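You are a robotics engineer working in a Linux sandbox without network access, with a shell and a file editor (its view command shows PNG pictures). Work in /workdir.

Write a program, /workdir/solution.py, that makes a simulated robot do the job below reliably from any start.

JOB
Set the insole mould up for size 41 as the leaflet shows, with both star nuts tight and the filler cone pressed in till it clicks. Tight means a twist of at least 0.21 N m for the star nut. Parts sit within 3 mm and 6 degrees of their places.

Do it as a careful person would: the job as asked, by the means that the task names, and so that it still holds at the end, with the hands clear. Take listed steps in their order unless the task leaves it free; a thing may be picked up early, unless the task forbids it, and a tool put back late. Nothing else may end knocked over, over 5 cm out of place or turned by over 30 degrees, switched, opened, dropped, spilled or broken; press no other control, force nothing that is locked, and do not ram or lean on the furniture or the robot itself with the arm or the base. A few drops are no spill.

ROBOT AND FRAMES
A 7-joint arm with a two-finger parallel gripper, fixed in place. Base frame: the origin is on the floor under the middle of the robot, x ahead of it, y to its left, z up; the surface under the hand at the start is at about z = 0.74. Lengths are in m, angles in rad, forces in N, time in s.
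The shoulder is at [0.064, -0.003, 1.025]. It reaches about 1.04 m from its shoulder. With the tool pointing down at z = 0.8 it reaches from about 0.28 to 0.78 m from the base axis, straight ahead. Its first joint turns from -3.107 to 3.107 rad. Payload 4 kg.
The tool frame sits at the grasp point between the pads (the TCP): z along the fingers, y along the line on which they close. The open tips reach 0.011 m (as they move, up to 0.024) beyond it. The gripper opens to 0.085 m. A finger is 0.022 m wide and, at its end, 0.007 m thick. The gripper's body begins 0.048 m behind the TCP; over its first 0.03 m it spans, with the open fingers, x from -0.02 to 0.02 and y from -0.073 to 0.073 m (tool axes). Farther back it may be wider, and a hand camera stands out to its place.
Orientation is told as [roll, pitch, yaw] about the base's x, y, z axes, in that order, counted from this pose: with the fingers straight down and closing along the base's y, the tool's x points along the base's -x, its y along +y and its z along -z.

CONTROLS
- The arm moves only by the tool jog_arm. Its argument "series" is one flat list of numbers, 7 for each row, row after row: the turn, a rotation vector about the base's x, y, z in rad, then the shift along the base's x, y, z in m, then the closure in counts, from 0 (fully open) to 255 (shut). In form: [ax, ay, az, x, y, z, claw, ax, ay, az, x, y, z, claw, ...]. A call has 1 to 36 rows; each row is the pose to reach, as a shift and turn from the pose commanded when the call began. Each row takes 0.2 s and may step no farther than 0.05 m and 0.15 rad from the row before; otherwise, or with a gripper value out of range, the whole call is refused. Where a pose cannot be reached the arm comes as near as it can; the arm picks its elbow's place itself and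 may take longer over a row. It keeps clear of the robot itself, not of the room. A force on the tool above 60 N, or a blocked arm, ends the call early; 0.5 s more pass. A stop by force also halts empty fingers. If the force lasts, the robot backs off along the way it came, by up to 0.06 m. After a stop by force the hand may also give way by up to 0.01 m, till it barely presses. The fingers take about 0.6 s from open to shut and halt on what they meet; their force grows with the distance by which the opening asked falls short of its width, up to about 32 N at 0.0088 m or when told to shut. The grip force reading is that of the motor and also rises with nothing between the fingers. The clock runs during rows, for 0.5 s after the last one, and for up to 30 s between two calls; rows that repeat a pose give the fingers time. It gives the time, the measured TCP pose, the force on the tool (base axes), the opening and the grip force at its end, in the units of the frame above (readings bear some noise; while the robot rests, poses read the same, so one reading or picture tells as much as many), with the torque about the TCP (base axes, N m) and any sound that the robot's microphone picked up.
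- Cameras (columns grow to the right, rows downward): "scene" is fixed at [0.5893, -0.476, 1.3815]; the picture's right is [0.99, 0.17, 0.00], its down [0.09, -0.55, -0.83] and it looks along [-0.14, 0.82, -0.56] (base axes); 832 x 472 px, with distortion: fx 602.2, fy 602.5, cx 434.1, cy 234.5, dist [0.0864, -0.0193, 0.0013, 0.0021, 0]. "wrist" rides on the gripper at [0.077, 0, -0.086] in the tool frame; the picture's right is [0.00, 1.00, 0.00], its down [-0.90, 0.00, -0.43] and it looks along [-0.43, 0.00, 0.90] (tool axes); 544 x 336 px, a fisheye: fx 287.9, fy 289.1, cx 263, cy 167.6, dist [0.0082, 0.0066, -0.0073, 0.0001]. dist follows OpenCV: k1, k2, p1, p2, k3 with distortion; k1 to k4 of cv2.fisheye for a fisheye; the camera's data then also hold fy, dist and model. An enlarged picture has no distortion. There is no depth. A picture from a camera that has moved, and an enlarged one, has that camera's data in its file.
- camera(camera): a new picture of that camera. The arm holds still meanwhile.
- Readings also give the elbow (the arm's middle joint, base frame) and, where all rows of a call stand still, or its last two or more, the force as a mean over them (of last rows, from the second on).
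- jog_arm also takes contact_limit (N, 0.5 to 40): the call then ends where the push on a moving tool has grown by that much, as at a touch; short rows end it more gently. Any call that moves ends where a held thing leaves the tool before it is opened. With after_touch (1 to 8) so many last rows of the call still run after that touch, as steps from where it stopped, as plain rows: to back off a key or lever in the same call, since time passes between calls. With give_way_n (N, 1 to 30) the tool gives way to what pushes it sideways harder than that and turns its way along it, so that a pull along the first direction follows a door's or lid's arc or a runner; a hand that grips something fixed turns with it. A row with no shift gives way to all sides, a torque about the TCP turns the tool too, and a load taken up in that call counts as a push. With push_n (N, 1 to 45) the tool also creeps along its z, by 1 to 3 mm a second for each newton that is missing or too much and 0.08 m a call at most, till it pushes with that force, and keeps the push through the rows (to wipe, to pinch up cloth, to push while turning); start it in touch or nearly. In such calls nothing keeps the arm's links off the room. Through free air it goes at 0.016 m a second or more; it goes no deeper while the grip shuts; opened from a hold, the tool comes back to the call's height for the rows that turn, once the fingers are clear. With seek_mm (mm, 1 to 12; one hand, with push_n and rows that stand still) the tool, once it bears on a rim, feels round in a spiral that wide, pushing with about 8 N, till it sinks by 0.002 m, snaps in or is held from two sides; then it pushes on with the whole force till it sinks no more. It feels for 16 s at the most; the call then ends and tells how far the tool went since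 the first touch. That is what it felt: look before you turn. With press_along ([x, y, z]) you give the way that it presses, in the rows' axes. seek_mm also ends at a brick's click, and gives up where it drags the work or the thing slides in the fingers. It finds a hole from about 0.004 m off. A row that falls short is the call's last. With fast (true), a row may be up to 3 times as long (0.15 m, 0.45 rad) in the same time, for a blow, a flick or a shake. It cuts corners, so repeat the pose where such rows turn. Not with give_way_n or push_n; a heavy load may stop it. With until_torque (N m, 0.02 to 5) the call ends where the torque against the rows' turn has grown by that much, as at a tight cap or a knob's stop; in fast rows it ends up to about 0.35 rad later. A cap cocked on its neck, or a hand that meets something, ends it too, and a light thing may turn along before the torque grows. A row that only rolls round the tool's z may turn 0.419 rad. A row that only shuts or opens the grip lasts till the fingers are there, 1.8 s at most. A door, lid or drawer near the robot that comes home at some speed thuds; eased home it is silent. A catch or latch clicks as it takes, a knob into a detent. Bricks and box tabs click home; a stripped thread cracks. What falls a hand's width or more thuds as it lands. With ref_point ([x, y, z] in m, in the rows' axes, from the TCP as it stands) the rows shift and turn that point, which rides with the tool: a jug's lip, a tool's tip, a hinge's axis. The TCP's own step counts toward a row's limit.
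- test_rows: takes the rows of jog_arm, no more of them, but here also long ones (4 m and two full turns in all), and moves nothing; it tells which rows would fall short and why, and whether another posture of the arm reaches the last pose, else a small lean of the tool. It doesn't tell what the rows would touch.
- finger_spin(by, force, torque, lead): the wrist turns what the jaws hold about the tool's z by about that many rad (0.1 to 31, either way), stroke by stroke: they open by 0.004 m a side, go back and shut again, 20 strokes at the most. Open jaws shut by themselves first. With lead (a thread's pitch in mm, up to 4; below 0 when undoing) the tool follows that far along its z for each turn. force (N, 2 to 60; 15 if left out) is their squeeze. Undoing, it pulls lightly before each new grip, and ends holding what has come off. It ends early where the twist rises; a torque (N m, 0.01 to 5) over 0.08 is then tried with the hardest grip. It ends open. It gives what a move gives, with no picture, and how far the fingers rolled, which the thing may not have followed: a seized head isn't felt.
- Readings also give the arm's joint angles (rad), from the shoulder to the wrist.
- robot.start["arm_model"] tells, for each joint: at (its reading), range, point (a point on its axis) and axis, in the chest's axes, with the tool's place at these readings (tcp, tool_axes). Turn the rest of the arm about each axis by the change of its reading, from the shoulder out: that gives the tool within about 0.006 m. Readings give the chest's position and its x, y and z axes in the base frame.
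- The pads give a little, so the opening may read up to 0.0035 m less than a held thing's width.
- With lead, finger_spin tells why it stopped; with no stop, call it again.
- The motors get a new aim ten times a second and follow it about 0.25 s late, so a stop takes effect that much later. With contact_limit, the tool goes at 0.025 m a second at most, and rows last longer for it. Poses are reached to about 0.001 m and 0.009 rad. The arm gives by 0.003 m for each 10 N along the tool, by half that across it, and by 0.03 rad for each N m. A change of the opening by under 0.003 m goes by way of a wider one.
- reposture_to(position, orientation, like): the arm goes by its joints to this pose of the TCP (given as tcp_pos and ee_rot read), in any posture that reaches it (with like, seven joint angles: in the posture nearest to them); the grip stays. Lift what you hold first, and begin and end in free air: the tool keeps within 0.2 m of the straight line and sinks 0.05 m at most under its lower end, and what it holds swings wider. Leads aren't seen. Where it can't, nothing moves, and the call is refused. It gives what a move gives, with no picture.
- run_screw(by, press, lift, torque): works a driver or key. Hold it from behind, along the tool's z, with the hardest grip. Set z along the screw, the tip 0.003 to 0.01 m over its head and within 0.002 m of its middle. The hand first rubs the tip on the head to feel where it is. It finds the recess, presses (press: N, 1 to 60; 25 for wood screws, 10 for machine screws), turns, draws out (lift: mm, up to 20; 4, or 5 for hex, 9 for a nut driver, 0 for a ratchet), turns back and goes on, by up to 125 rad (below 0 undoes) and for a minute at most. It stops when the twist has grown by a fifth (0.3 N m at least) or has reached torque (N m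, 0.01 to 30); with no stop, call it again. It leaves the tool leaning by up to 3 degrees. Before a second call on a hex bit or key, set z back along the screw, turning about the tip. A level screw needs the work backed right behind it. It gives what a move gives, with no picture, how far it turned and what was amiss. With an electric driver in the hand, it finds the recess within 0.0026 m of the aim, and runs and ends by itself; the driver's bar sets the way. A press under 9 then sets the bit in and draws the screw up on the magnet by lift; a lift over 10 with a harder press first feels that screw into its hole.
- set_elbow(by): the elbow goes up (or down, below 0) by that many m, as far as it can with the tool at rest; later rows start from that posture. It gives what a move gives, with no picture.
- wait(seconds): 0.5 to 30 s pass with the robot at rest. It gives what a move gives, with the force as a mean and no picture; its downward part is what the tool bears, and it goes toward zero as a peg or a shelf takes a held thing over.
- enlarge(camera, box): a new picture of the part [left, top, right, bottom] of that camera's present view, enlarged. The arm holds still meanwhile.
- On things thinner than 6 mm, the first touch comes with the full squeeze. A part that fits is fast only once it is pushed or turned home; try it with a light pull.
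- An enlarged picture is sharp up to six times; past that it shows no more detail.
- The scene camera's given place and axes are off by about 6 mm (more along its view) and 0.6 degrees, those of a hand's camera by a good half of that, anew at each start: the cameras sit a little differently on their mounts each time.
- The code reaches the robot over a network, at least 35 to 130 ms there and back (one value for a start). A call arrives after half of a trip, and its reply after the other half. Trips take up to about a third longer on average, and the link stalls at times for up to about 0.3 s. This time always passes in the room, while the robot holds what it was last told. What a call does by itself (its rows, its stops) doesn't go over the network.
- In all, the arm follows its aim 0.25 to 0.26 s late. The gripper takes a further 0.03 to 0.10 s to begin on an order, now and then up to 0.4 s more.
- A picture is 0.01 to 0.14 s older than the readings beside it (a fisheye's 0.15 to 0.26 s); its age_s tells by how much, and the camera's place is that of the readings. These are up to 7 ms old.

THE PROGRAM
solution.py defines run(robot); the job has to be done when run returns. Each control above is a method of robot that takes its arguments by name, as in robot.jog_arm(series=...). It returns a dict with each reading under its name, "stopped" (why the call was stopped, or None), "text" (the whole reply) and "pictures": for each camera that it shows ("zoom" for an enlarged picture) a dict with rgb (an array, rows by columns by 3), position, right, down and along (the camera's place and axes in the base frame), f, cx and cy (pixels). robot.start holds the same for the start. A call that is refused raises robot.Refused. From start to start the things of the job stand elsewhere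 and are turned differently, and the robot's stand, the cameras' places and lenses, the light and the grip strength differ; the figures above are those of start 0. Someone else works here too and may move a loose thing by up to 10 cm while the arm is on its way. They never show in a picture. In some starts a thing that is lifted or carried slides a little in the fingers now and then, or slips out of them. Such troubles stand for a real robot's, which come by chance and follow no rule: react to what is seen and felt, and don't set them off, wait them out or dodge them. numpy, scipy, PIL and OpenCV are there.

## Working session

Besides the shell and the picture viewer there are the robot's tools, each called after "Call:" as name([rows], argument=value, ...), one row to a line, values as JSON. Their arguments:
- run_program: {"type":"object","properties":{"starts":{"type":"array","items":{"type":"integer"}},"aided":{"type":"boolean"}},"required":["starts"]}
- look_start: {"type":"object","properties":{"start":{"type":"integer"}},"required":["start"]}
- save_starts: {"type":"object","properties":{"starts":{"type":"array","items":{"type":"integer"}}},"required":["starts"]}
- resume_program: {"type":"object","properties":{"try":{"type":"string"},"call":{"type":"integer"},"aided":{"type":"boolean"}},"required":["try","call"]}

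Start 0 reads:
clock: 0.0
tcp_pos: [0.3045, 0.3445, 1.0556]
ee_rot: [0.0, 0.0, 0.0]
contact_force: [-0.5, 0.2, 0.5]
moment: [0.02, 0.04, 0.02]
width: 0.0851
gripper_force: 0.2
joint angles: [0.93, 0.278, -0.028, 1.501, 0.007, 1.365, 2.183]
elbow: [0.1317, 0.0914, 1.4289]
chest position: [0.0001, 0.0001, 1.0248]
chest axes: [[1.0, 0.0, 0.0], [0.0, 1.0, 0.0], [0.0, 0.0, 1.0]]
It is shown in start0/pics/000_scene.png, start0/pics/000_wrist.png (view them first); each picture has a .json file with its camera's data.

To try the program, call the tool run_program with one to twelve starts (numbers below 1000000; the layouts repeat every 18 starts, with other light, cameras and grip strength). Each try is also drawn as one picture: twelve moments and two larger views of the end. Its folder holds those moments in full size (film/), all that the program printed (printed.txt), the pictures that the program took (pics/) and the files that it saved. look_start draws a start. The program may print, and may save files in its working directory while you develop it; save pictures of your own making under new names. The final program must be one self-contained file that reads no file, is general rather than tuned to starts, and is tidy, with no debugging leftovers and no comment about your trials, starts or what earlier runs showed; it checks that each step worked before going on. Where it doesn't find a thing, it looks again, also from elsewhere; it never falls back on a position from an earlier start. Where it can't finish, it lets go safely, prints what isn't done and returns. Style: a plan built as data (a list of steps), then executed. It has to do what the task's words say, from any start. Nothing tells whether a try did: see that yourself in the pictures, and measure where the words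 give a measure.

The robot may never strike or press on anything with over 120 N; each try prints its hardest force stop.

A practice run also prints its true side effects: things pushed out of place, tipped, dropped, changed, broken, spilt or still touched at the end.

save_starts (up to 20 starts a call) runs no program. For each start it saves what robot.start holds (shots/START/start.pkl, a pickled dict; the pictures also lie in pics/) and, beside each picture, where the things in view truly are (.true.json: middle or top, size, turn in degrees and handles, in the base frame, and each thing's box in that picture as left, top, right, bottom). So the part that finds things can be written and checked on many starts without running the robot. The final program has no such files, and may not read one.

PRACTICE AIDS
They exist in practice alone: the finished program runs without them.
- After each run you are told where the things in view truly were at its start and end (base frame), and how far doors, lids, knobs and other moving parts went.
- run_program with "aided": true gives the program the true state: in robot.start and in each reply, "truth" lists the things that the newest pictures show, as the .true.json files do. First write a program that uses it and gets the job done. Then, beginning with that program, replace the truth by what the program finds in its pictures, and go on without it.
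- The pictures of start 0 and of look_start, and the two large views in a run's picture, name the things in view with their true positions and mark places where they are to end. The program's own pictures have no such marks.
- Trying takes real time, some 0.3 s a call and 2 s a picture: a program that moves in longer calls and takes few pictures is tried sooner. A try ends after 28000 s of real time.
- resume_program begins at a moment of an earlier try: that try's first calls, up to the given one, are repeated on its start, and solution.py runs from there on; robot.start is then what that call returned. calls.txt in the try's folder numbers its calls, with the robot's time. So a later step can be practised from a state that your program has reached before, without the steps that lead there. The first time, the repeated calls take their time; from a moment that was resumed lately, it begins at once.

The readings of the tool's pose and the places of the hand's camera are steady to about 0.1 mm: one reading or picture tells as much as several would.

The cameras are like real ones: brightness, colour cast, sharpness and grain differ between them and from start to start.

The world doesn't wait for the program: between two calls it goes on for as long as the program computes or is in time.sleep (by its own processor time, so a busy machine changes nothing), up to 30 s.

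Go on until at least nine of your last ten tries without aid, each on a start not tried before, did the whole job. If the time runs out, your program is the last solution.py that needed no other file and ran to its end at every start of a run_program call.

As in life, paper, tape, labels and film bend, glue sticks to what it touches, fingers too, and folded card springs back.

```bash
cd /workdir; ls -laR . | head -50; cat start0/pics/*.json
```

```text
.:
total 16
drwxr-xr-x  4 agent agent 4096 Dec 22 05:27 .
drwxr-xr-x 22 root  root  4096 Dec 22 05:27 ..
drwxr-xr-x  2 agent agent 4096 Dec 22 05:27 pics
drwxr-xr-x  3 agent agent 4096 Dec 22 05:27 start0

./pics:
total 8
drwxr-xr-x 2 agent agent 4096 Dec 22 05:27 .
drwxr-xr-x 4 agent agent 4096 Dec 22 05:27 ..

./start0:
total 12
drwxr-xr-x 3 agent agent 4096 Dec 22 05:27 .
drwxr-xr-x 4 agent agent 4096 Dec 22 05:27 ..
drwxr-xr-x 2 agent agent 4096 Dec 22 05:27 pics

./start0/pics:
total 788
drwxr-xr-x 2 agent agent   4096 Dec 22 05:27 .
drwxr-xr-x 3 agent agent   4096 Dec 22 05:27 ..
-rw-r--r-- 1 agent agent    274 Jan  1  1970 000_scene.json
-rw-r--r-- 1 agent agent 533342 Jan  1  1970 000_scene.png
-rw-r--r-- 1 agent agent    273 Jan  1  1970 000_wrist.json
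-rw-r--r-- 1 agent agent 253731 Jan  1  1970 000_wrist.png
{"position": [0.5893, -0.476, 1.3815], "right": [0.986, 0.1665, 0.0], "down": [0.0936, -0.5546, -0.8268], "along": [-0.1377, 0.8153, -0.5624], "f": 602.2, "cx": 434.1, "cy": 234.5, "fy": 602.5, "dist": [0.0864, -0.0193, 0.0013, 0.0021, 0], "model": "radial", "age_s": 0.099}{"position": [0.2277, 0.3451, 1.1412], "right": [-0.0007, 1.0, -0.0005], "down": [0.9025, 0.0009, 0.4305], "along": [0.4305, -0.0001, -0.9025], "f": 287.9, "cx": 263.0, "cy": 167.6, "fy": 289.1, "dist": [0.0082, 0.0066, -0.0073, 0.0001], "model": "fisheye", "age_s": 0.251}
```

View /workdir/start0/pics/000_scene.png

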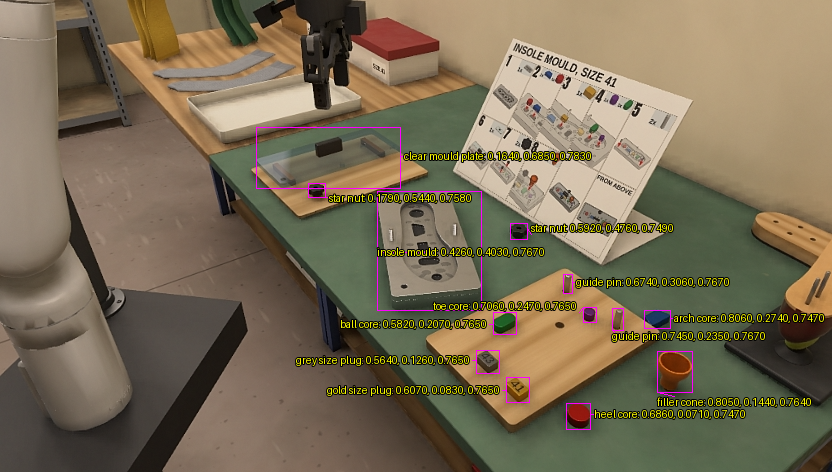

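View /workdir/start0/pics/000_wrist.png

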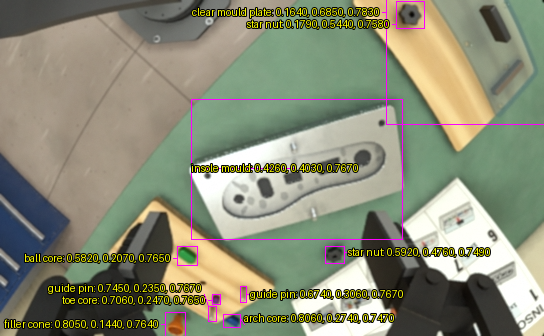

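Call:
save_starts(starts=[0,1,2,3,4,5,6,7,8,9,10,11,12,13,14,15,16,17])

```text
shots/0: start.pkl, pics/000_scene.true.json, pics/000_wrist.true.json
shots/1: start.pkl, pics/000_scene.true.json, pics/000_wrist.true.json
shots/2: start.pkl, pics/000_scene.true.json, pics/000_wrist.true.json
shots/3: start.pkl, pics/000_scene.true.json, pics/000_wrist.true.json
shots/4: start.pkl, pics/000_scene.true.json, pics/000_wrist.true.json
shots/5: start.pkl, pics/000_scene.true.json, pics/000_wrist.true.json
shots/6: start.pkl, pics/000_scene.true.json, pics/000_wrist.true.json
shots/7: start.pkl, pics/000_scene.true.json, pics/000_wrist.true.json
shots/8: start.pkl, pics/000_scene.true.json, pics/000_wrist.true.json
shots/9: start.pkl, pics/000_scene.true.json, pics/000_wrist.true.json
shots/10: start.pkl, pics/000_scene.true.json, pics/000_wrist.true.json
shots/11: start.pkl, pics/000_scene.true.json, pics/000_wrist.true.json
shots/12: start.pkl, pics/000_scene.true.json, pics/000_wrist.true.json
shots/13: start.pkl, pics/000_scene.true.json, pics/000_wrist.true.json
shots/14: start.pkl, pics/000_scene.true.json, pics/000_wrist.true.json
shots/15: start.pkl, pics/000_scene.true.json, pics/000_wrist.true.json
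shots/16: start.pkl, pics/000_scene.true.json, pics/000_wrist.true.json
shots/17: start.pkl, pics/000_scene.true.json, pics/000_wrist.true.json
```

```bash
cd /workdir; nproc; free -g; python3 -c "
import sys,numpy,scipy,cv2,PIL;print(sys.version,numpy.__version__,scipy.__version__,cv2.__version__,PIL.__version__)"; pip list 2>/dev/null
```

```text
2
               total        used        free      shared  buff/cache   available
Mem:               3           0           3           0           0           3
Swap:              0           0           0
3.13.15 (main, Aug  5 2026, 12:25:43) [GCC 15.3.0] 2.3.5 1.16.1 4.12.0 12.3.0
```

```bash
cd /workdir; cat shots/0/pics/000_scene.true.json; echo; cat shots/0/pics/000_wrist.true.json; echo; python3 -c "
import pickle
d=pickle.load(open('shots/0/start.pkl','rb'))
for k,v in d.items():
    if k=='pictures':
        for c,p in v.items(): print(c,{a:(b if a!='rgb' else b.shape) for a,b in p.items()})
    else: print(k,v)
"; ls shots/0/pics
```

```text
{"time_s": 0.0, "things": [{"name": "insole mould", "centre": [0.426, 0.403, 0.767], "size": [0.31, 0.144, 0.054], "yaw": -72.0, "tilt": 0, "foot_top_z": [0.74, 0.794], "box": [377, 191, 481, 310]}, {"name": "heel core", "centre": [0.686, 0.071, 0.747], "size": [0.028, 0.028, 0.014], "yaw": 23.0, "tilt": 0, "foot_top_z": [0.74, 0.754], "box": [566, 403, 590, 429]}, {"name": "arch core", "centre": [0.806, 0.274, 0.747], "size": [0.042, 0.021, 0.014], "yaw": 42.0, "tilt": 0, "foot_top_z": [0.74, 0.754], "box": [644, 310, 670, 328]}, {"name": "gold size plug", "centre": [0.607, 0.083, 0.765], "size": [0.026, 0.018, 0.014], "yaw": -45.0, "tilt": 0, "foot_top_z": [0.758, 0.772], "box": [506, 377, 529, 402]}, {"name": "ball core", "centre": [0.582, 0.207, 0.765], "size": [0.02, 0.036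, 0.014], "yaw": -45.0, "tilt": 0, "foot_top_z": [0.758, 0.772], "box": [493, 312, 516, 334]}, {"name": "toe core", "centre": [0.706, 0.247, 0.765], "size": [0.017, 0.017, 0.014], "yaw": -152.0, "tilt": 0, "foot_top_z": [0.758, 0.772], "box": [583, 307, 596, 322]}, {"name": "guide pin", "centre": [0.674, 0.306, 0.767], "size": [0.01, 0.01, 0.045], "yaw": 135.0, "tilt": 0, "foot_top_z": [0.745, 0.79], "box": [563, 274, 572, 293]}, {"name": "guide pin", "centre": [0.745, 0.235, 0.767], "size": [0.01, 0.01, 0.045], "yaw": 135.0, "tilt": 0, "foot_top_z": [0.745, 0.79], "box": [612, 308, 623, 330]}, {"name": "clear mould plate", "centre": [0.164, 0.685, 0.783], "size": [0.29, 0.136, 0.04], "yaw": 45.0, "tilt": 0, "foot_top_z": [0.763, 0.803], "box": [256, 127, 400, 188]}, {"name": "star nut", "centre": [0.179, 0.544, 0.758], "size": [0.032, 0.028, 0.019], "yaw": -87.0, "tilt": 0, "foot_top_z": [0.749, 0.768], "box": [308, 183, 325, 197]}, {"name": "star nut", "centre": [0.592, 0.476, 0.749], "size": [0.032, 0.028, 0.019], "yaw": -64.0, "tilt": 0, "foot_top_z": [0.74, 0.759], "box": [510, 223, 527, 239]}, {"name": "filler cone", "centre": [0.805, 0.144, 0.764], "size": [0.04, 0.038, 0.049], "yaw": 7.0, "tilt": 0, "foot_top_z": [0.74, 0.789], "box": [657, 351, 692, 392]}, {"name": "grey size plug", "centre": [0.564, 0.126, 0.765], "size": [0.026, 0.018, 0.014], "yaw": -45.0, "tilt": 0, "foot_top_z": [0.758, 0.772], "box": [476, 350, 499, 373]}]}
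{"time_s": 0.0, "things": [{"name": "insole mould", "centre": [0.426, 0.403, 0.767], "size": [0.31, 0.144, 0.054], "yaw": -72.0, "tilt": 0, "foot_top_z": [0.74, 0.794], "box": [191, 99, 402, 239]}, {"name": "heel core", "centre": [0.686, 0.071, 0.747], "size": [0.028, 0.028, 0.014], "yaw": 23.0, "tilt": 0, "foot_top_z": [0.74, 0.754]}, {"name": "arch core", "centre": [0.806, 0.274, 0.747], "size": [0.042, 0.021, 0.014], "yaw": 42.0, "tilt": 0, "foot_top_z": [0.74, 0.754], "box": [223, 314, 240, 327]}, {"name": "gold size plug", "centre": [0.607, 0.083, 0.765], "size": [0.026, 0.018, 0.014], "yaw": -45.0, "tilt": 0, "foot_top_z": [0.758, 0.772]}, {"name": "ball core", "centre": [0.582, 0.207, 0.765], "size": [0.02, 0.036, 0.014], "yaw": -45.0, "tilt": 0, "foot_top_z": [0.758, 0.772], "box": [177, 246, 197, 265]}, {"name": "toe core", "centre": [0.706, 0.247, 0.765], "size": [0.017, 0.017, 0.014], "yaw": -152.0, "tilt": 0, "foot_top_z": [0.758, 0.772], "box": [212, 294, 220, 304]}, {"name": "guide pin", "centre": [0.674, 0.306, 0.767], "size": [0.01, 0.01, 0.045], "yaw": 135.0, "tilt": 0, "foot_top_z": [0.745, 0.79], "box": [240, 286, 246, 302]}, {"name": "guide pin", "centre": [0.745, 0.235, 0.767], "size": [0.01, 0.01, 0.045], "yaw": 135.0, "tilt": 0, "foot_top_z": [0.745, 0.79], "box": [208, 306, 216, 321]}, {"name": "clear mould plate", "centre": [0.164, 0.685, 0.783], "size": [0.29, 0.136, 0.04], "yaw": 45.0, "tilt": 0, "foot_top_z": [0.763, 0.803], "box": [386, -98, 545, 124]}, {"name": "star nut", "centre": [0.179, 0.544, 0.758], "size": [0.032, 0.028, 0.019], "yaw": -87.0, "tilt": 0, "foot_top_z": [0.749, 0.768], "box": [396, 1, 424, 28]}, {"name": "star nut", "centre": [0.592, 0.476, 0.749], "size": [0.032, 0.028, 0.019], "yaw": -64.0, "tilt": 0, "foot_top_z": [0.74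, 0.759], "box": [325, 246, 344, 263]}, {"name": "filler cone", "centre": [0.805, 0.144, 0.764], "size": [0.04, 0.038, 0.049], "yaw": 7.0, "tilt": 0, "foot_top_z": [0.74, 0.789], "box": [165, 312, 185, 336]}, {"name": "grey size plug", "centre": [0.564, 0.126, 0.765], "size": [0.026, 0.018, 0.014], "yaw": -45.0, "tilt": 0, "foot_top_z": [0.758, 0.772]}]}
stopped None
text clock: 0.0
tcp_pos: [0.3045, 0.3445, 1.0556]
ee_rot: [0.0, 0.0, 0.0]
contact_force: [-0.5, 0.2, 0.5]
moment: [0.02, 0.04, 0.02]
width: 0.0851
gripper_force: 0.2
joint angles: [0.93, 0.278, -0.028, 1.501, 0.007, 1.365, 2.183]
elbow: [0.1317, 0.0914, 1.4289]
chest position: [0.0001, 0.0001, 1.0248]
chest axes: [[1.0, 0.0, 0.0], [0.0, 1.0, 0.0], [0.0, 0.0, 1.0]]
clock 0.0
tcp_pos [0.3045, 0.3445, 1.0556]
ee_rot [0.0, 0.0, 0.0]
contact_force [-0.5, 0.2, 0.5]
moment [0.02, 0.04, 0.02]
width 0.0851
gripper_force 0.2
joint angles [0.93, 0.278, -0.028, 1.501, 0.007, 1.365, 2.183]
elbow [0.1317, 0.0914, 1.4289]
chest position [0.0001, 0.0001, 1.0248]
chest axes [[1.0, 0.0, 0.0], [0.0, 1.0, 0.0], [0.0, 0.0, 1.0]]
scene {'position': array([ 0.5893, -0.476 ,  1.3815]), 'right': array([0.986 , 0.1665, 0.    ]), 'down': array([ 0.0936, -0.5546, -0.8268]), 'along': array([-0.1377,  0.8153, -0.5624]), 'f': 602.2, 'cx': 434.1, 'cy': 234.5, 'fy': 602.5, 'dist': array([ 0.0864, -0.0193,  0.0013,  0.0021,  0.    ]), 'model': 'radial', 'age_s': 0.099, 'rgb': (472, 832, 3)}
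wrist {'position': array([0.2277, 0.3451, 1.1412]), 'right': array([-7.e-04,  1.e+00, -5.e-04]), 'down': array([9.025e-01, 9.000e-04, 4.305e-01]), 'along': array([ 4.305e-01, -1.000e-04, -9.025e-01]), 'f': 287.9, 'cx': 263.0, 'cy': 167.6, 'fy': 289.1, 'dist': array([ 0.0082,  0.0066, -0.0073,  0.0001]), 'model': 'fisheye', 'age_s': 0.251, 'rgb': (336, 544, 3)}
arm_model {'at': [0.92991, 0.27733, -0.0281, 1.50029, 0.00785, 1.36432, 2.18288], 'range': [[-3.05433, 3.05433], [-2.19911, 2.19911], [-3.05433, 3.05433], [0.03491, 2.53073], [-3.05433, 3.05433], [-2.04204, 2.04204], [-3.05433, 3.05433]], 'point': [[0.06, 0.0, -0.1284], [0.0643, -0.0032, 0.0], [0.1039, 0.0391, 0.2023], [0.1331, 0.089, 0.4047], [0.2451, 0.2596, 0.362], [0.3045, 0.3445, 0.3403], [0.3044, 0.3446, 0.1728]], 'axis': [[0.0, 0.0, 1.0], [-0.8016, 0.5979, 0.0], [-0.1637, -0.2194, -0.9618], [-0.8175, 0.576, 0.0077], [-0.5624, -0.801, 0.2052], [-0.8184, 0.5747, 0.0], [0.0001, 0.0001, 1.0]], 'slides': [False, False, False, False, False, False, False], 'tcp': [0.3044, 0.3446, 0.0308], 'tool_axes': [[-1.0, 0.0001, 0.0001], [0.0001, 1.0, -0.0001], [-0.0001, -0.0001, -1.0]]}
000_scene.json
000_scene.png
000_scene.true.json
000_wrist.json
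000_wrist.png
000_wrist.true.json
```

```bash
cd /workdir; mkdir -p dev/v; python3 -c "
import cv2,numpy as np
for g in range(3):
    ims=[cv2.imread(f'shots/{i}/pics/000_scene.png') for i in range(g*6,g*6+6)]
    print([i.shape for i in ims])
    H=max(i.shape[0] for i in ims);W=max(i.shape[1] for i in ims)
    ims=[cv2.copyMakeBorder(i,0,H-i.shape[0],0,W-i.shape[1],0) for i in ims]
    cv2.imwrite(f'dev/v/sc{g}.png',np.vstack([np.hstack(ims[k*2:k*2+2]) for k in range(3)]))
"
```

```text
[(472, 832, 3), (472, 832, 3), (472, 832, 3), (472, 832, 3), (472, 832, 3), (472, 832, 3)]
[(472, 832, 3), (472, 832, 3), (472, 832, 3), (472, 832, 3), (472, 832, 3), (472, 832, 3)]
[(472, 832, 3), (472, 832, 3), (472, 832, 3), (472, 832, 3), (472, 832, 3), (472, 832, 3)]
```

View /workdir/dev/v/sc0.png

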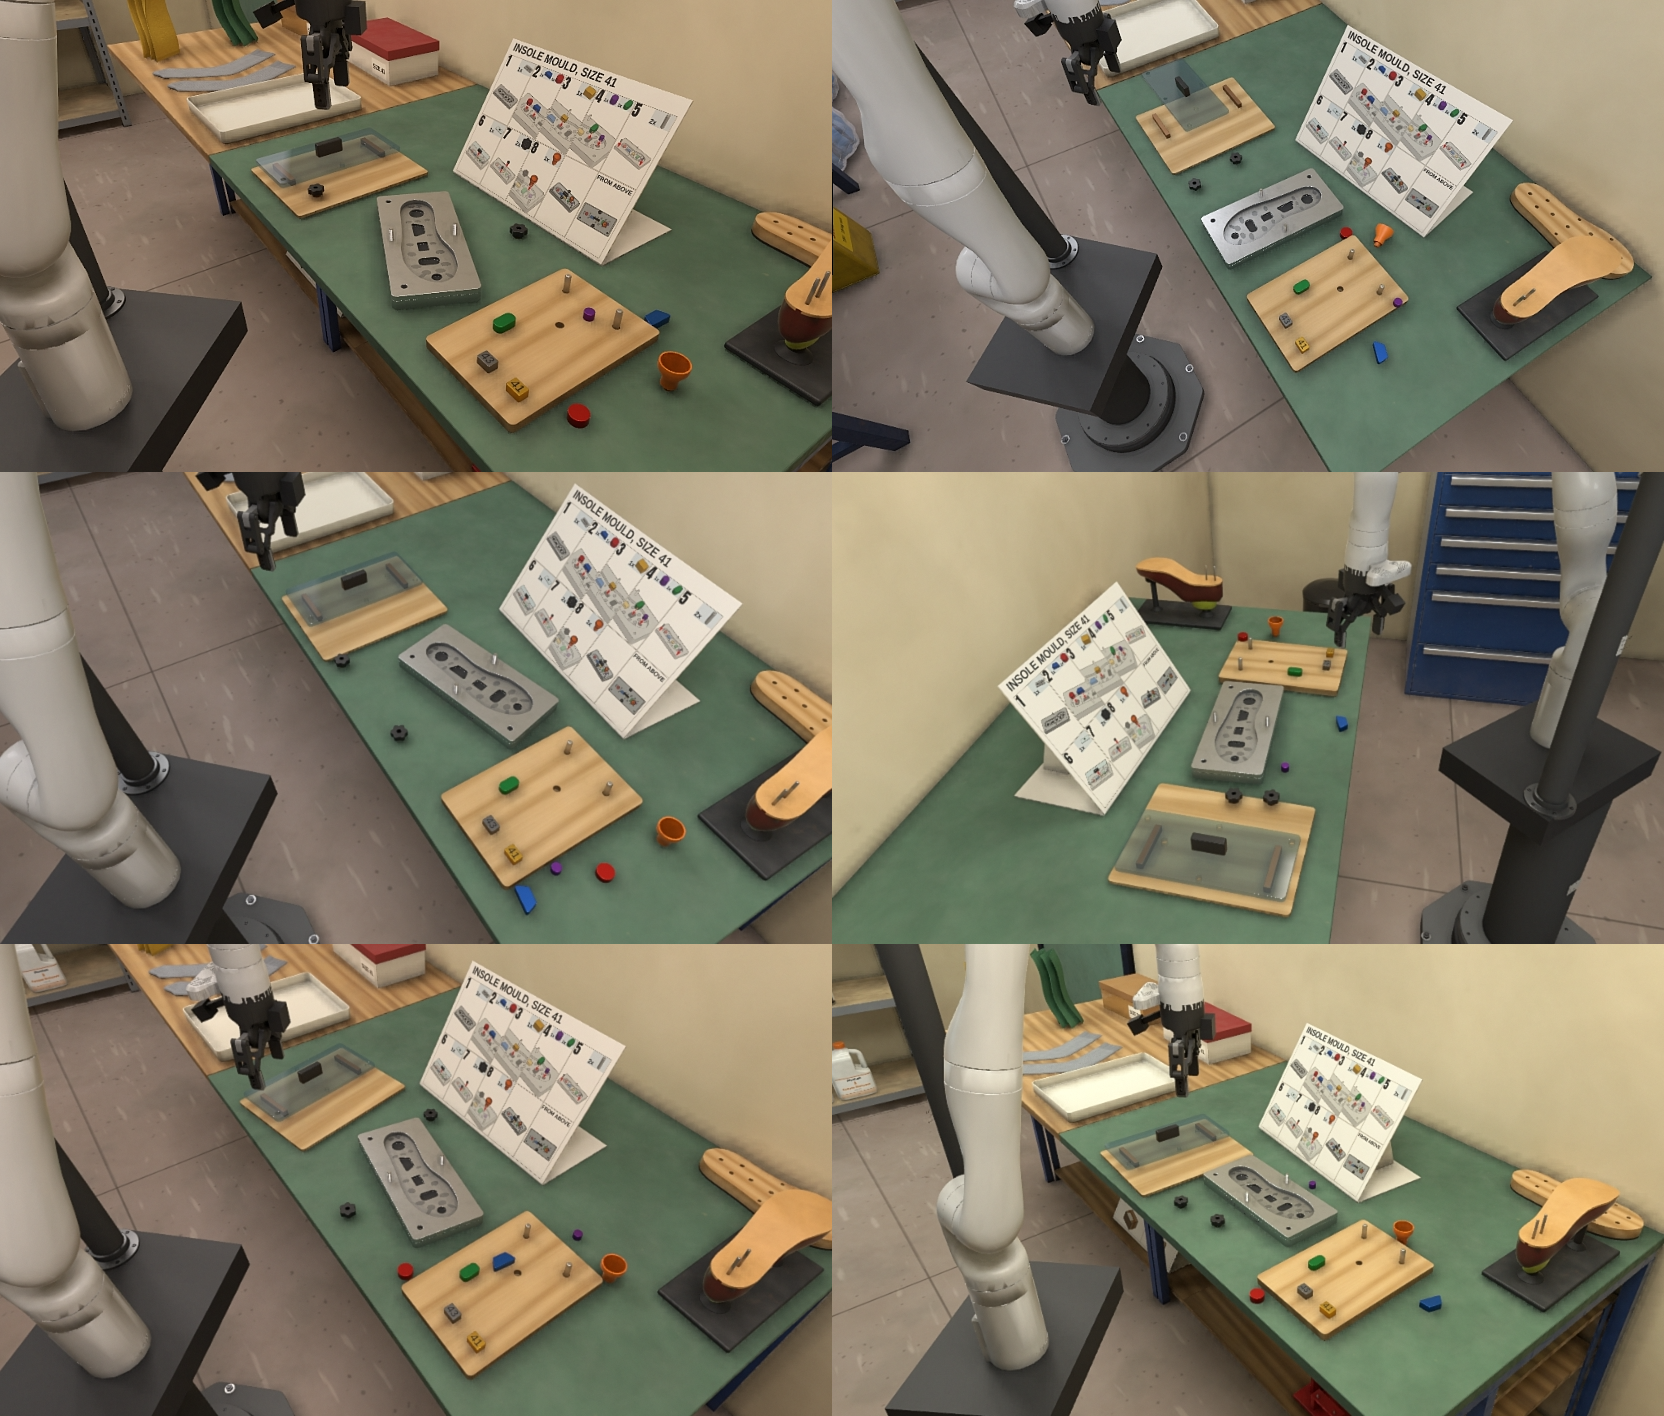

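View /workdir/dev/v/sc1.png

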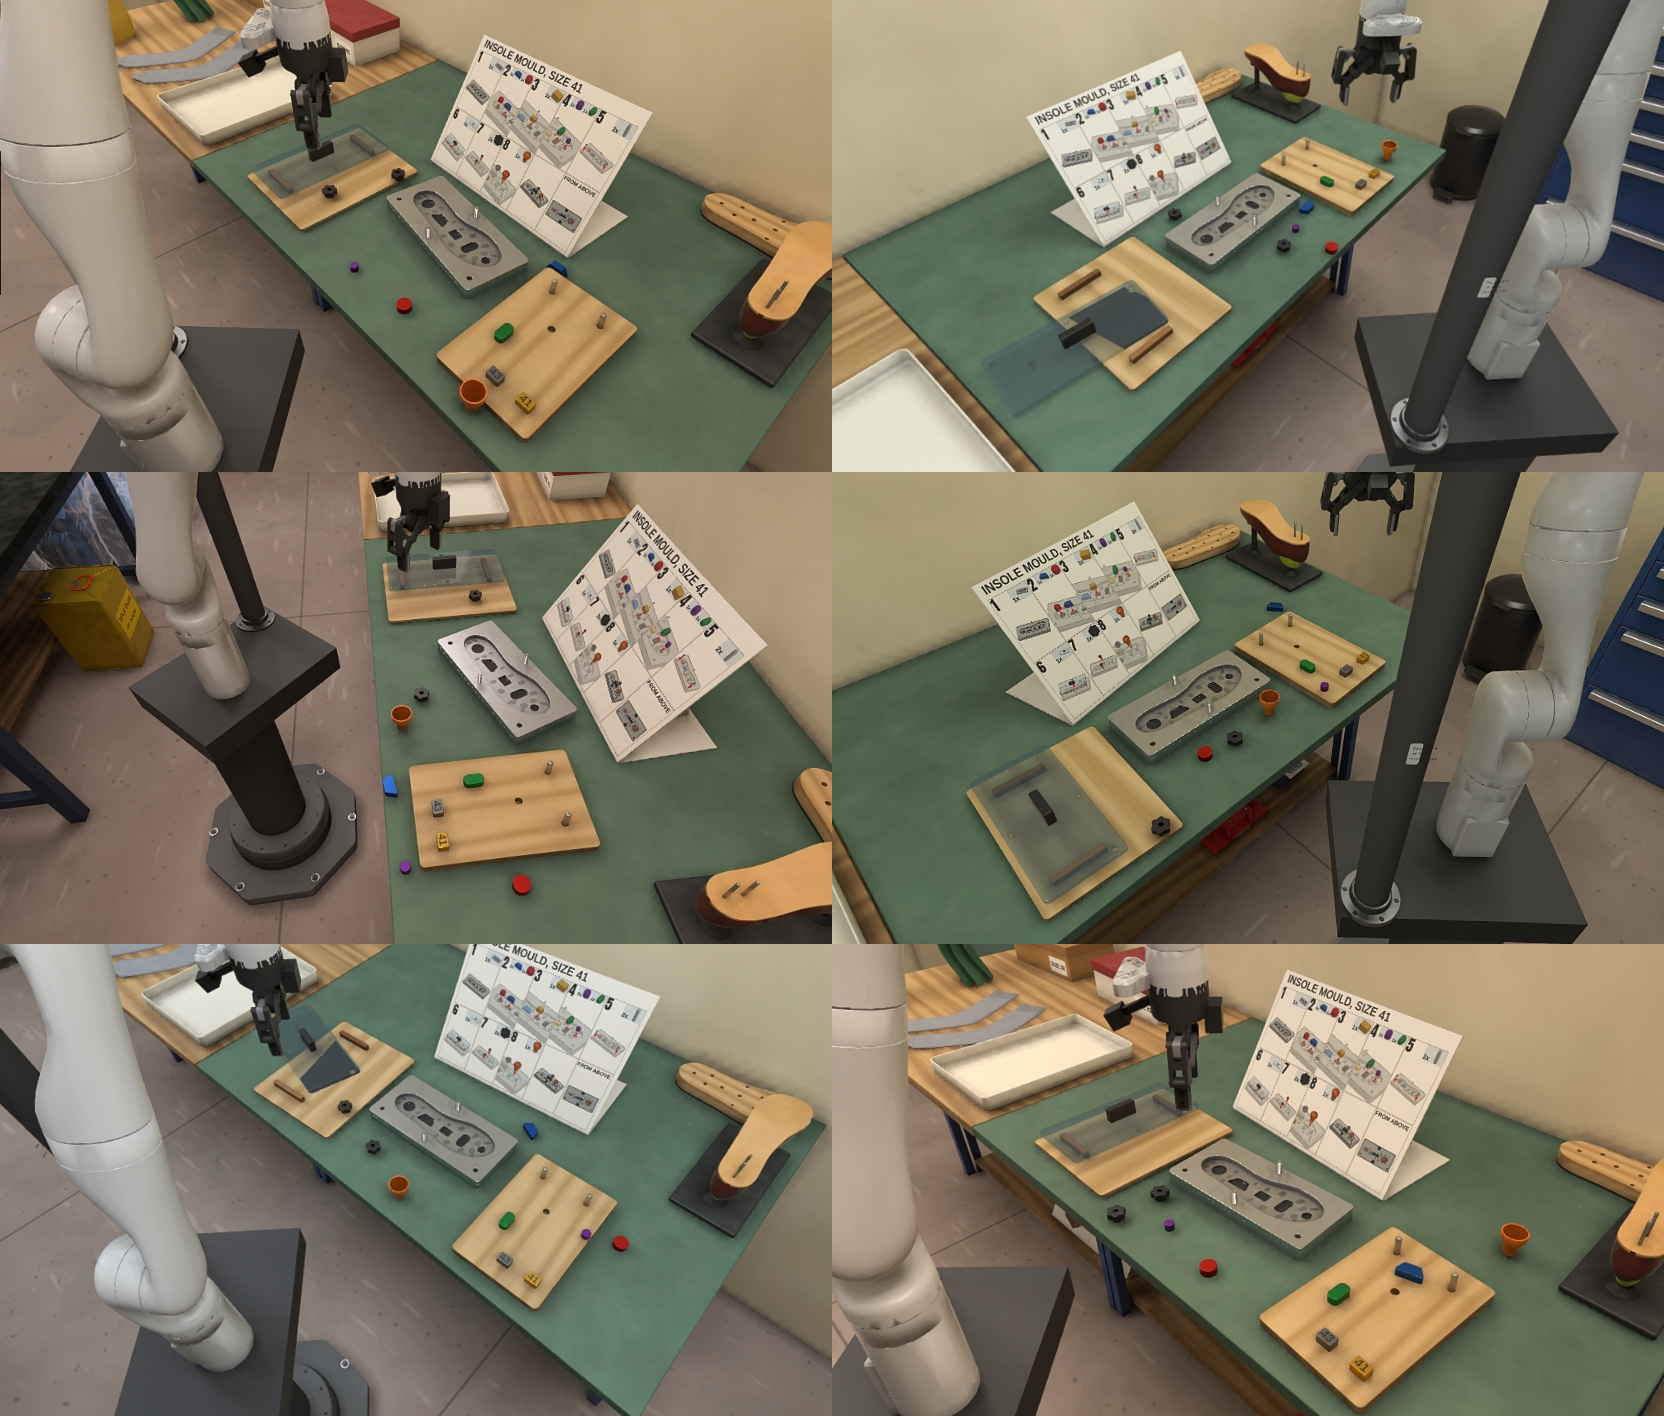

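View /workdir/dev/v/sc2.png

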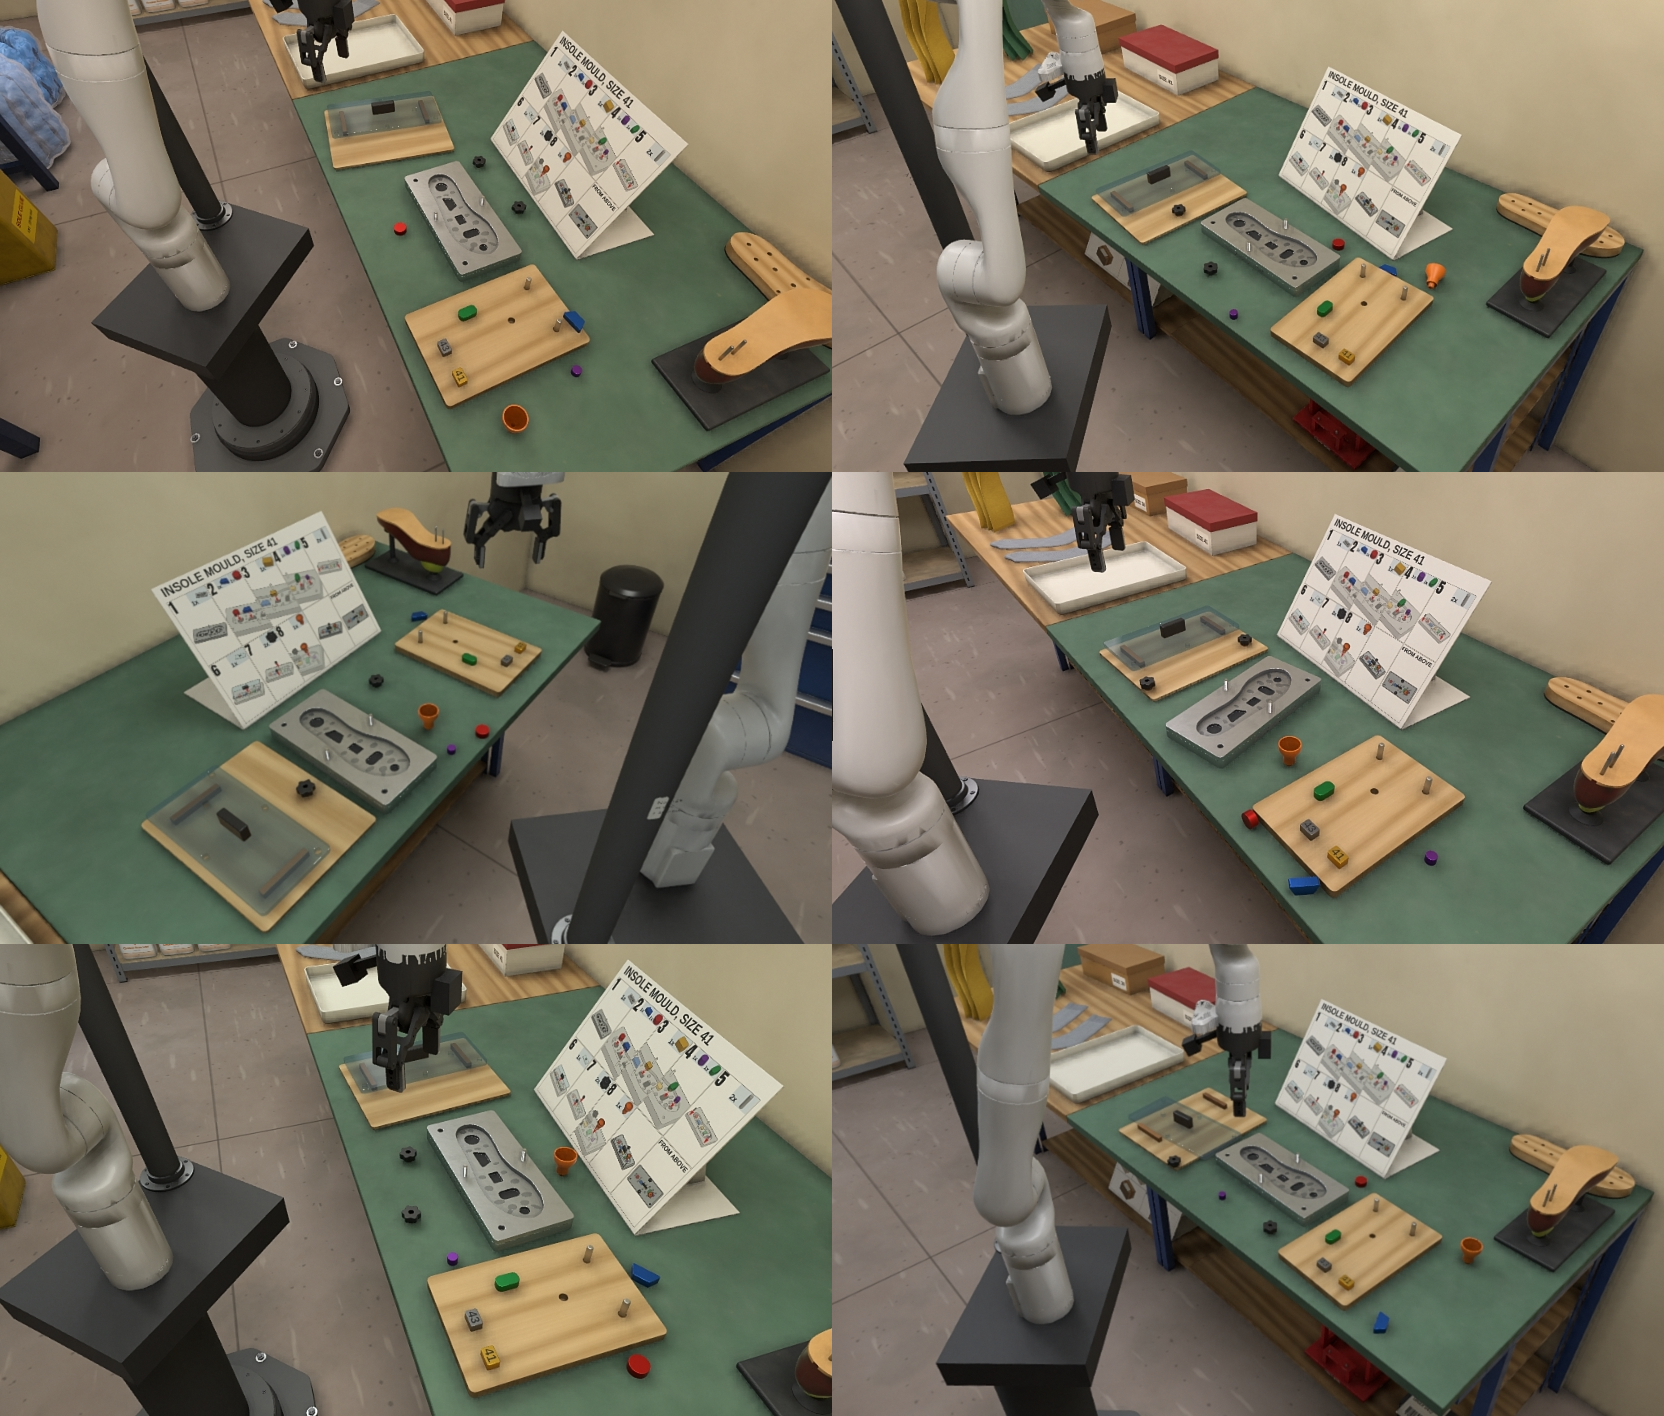

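```bash
cd /workdir; python3 -c "
import json,pickle,collections
T=collections.defaultdict(list)
for i in range(18):
    d=pickle.load(open(f'shots/{i}/start.pkl','rb'))
    print(i,d['tcp_pos'],d['ee_rot'],d['arm_model']['point'][1],d['chest position'],d['scene']['position'],round(d['scene']['f']),round(d['wrist']['f']), d['wrist']['rgb'].shape)
    s=json.load(open(f'shots/{i}/pics/000_scene.true.json'))['things']
    for t in s: T[t['name']].append((i,t['centre'],t['yaw'],t['tilt'],t['foot_top_z'],{k:v for k,v in t.items() if k not in('name','centre','yaw','tilt','foot_top_z','box','size')}))
for k,v in T.items():
    print(k)
    for r in v: print('  ',*[x for x in r if x!={}])
"
```

```text
Traceback (most recent call last):
  File "<string>", line 6, in <module>
    print(i,d['tcp_pos'],d['ee_rot'],d['arm_model']['point'][1],d['chest position'],d['scene']['position'],round(d['scene']['f']),round(d['wrist']['f']), d['wrist']['rgb'].shape)
                                                                                    ~^^^^^^^^^
KeyError: 'scene'
```

```bash
cd /workdir; cat > solution.py <<'E'
import numpy as np, cv2
def run(robot):
    print(robot.start.keys())
    r=robot.enlarge(camera='scene',box=[520,10,800,300])
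    print(r['text'], r.keys())
    print({k:v for k,v in r['pictures']['zoom'].items() if k!='rgb'}, r['pictures']['zoom']['rgb'].shape)
    for b in ([540,10,700,150],[600,90,790,230],[525,110,680,250],[590,160,740,300],[410,150,590,310]):
        r=robot.enlarge(camera='scene',box=b)
    r=robot.enlarge(camera='wrist',box=[180,80,400,240])
    print(r['text'])
    print({k:v for k,v in r['pictures']['zoom'].items() if k!='rgb'}, r['pictures']['zoom']['rgb'].shape)
E
```

```text
(no output)
```

Call:
run_program(starts=[16])

```text
start 16: the program ran to its end; ended at 0 s after 7 calls; force stops 0; side effects: none; picture: runs/002_start16/film.png
truly, at the start (base frame, m): insole mould middle [0.471, 0.425, 0.767], turned -42.0 degrees; heel core middle [0.783, 0.173, 0.747], turned 66.0 degrees; arch core middle [0.757, 0.324, 0.747], turned 169.0 degrees; gold size plug middle [0.607, 0.083, 0.765], turned -45.0 degrees; ball core middle [0.582, 0.207, 0.765], turned -45.0 degrees; toe core middle [0.486, 0.222, 0.747], turned 121.0 degrees; guide pin middle [0.674, 0.306, 0.767], turned 135.0 degrees; guide pin middle [0.745, 0.235, 0.767], turned 135.0 degrees; clear mould plate middle [0.183, 0.667, 0.783], turned 49.0 degrees; star nut middle [0.386, 0.272, 0.749], turned -36.0 degrees; star nut middle [0.308, 0.403, 0.749], turned 164.0 degrees; filler cone middle [0.577, 0.493, 0.764], turned 47.0 degrees; grey size plug middle [0.564, 0.126, 0.765], turned -45.0 degrees; mould parts board middle [0.639, 0.2, 0.749], turned -45.0 degrees
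truly, at the end (base frame, m): insole mould middle [0.471, 0.425, 0.767], turned -42.0 degrees; heel core middle [0.783, 0.173, 0.747], turned 66.0 degrees; arch core middle [0.757, 0.324, 0.747], turned 169.0 degrees; gold size plug middle [0.607, 0.083, 0.765], turned -45.0 degrees; ball core middle [0.582, 0.207, 0.765], turned -45.0 degrees; toe core middle [0.486, 0.222, 0.747], turned 121.0 degrees; guide pin middle [0.674, 0.306, 0.767], turned 135.0 degrees; guide pin middle [0.745, 0.235, 0.767], turned 135.0 degrees; clear mould plate middle [0.183, 0.667, 0.783], turned 49.0 degrees; star nut middle [0.386, 0.272, 0.749], turned -36.0 degrees; star nut middle [0.308, 0.403, 0.749], turned 164.0 degrees; filler cone middle [0.577, 0.493, 0.764], turned 47.0 degrees; grey size plug middle [0.564, 0.126, 0.765], turned -45.0 degrees; mould parts board middle [0.639, 0.2, 0.749], turned -45.0 degrees
dict_keys(['stopped', 'text', 'clock', 'tcp_pos', 'ee_rot', 'contact_force', 'moment', 'width', 'gripper_force', 'joint angles', 'elbow', 'chest position', 'chest axes', 'pictures', 'arm_model'])
1.65 times; it has an f, cx and cy of its own dict_keys(['stopped', 'text', '1.65 times; it has an f, cx and cy of its own', 'pictures'])
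{'position': array([ 0.7296, -0.3208,  1.4859]), 'right': array([0.8995, 0.4369, 0.    ]), 'down': array([ 0.3001, -0.6178, -0.7268]), 'along': array([-0.3175,  0.6538, -0.6868]), 'f': 972.4, 'cx': 137.2, 'cy': 365.8, 'age_s': 0.029} (474, 832, 3)
2.26 times; it has an f, cx and cy of its own
{'position': array([0.3425, 0.2337, 1.1652]), 'right': array([-1.2e-03,  1.0e+00,  1.0e-04]), 'down': array([0.9023, 0.0011, 0.431 ]), 'along': array([ 4.310e-01,  7.000e-04, -9.023e-01]), 'f': 649.7, 'cx': 198.3, 'cy': 292.0, 'age_s': 0.243} (544, 544, 3)
```

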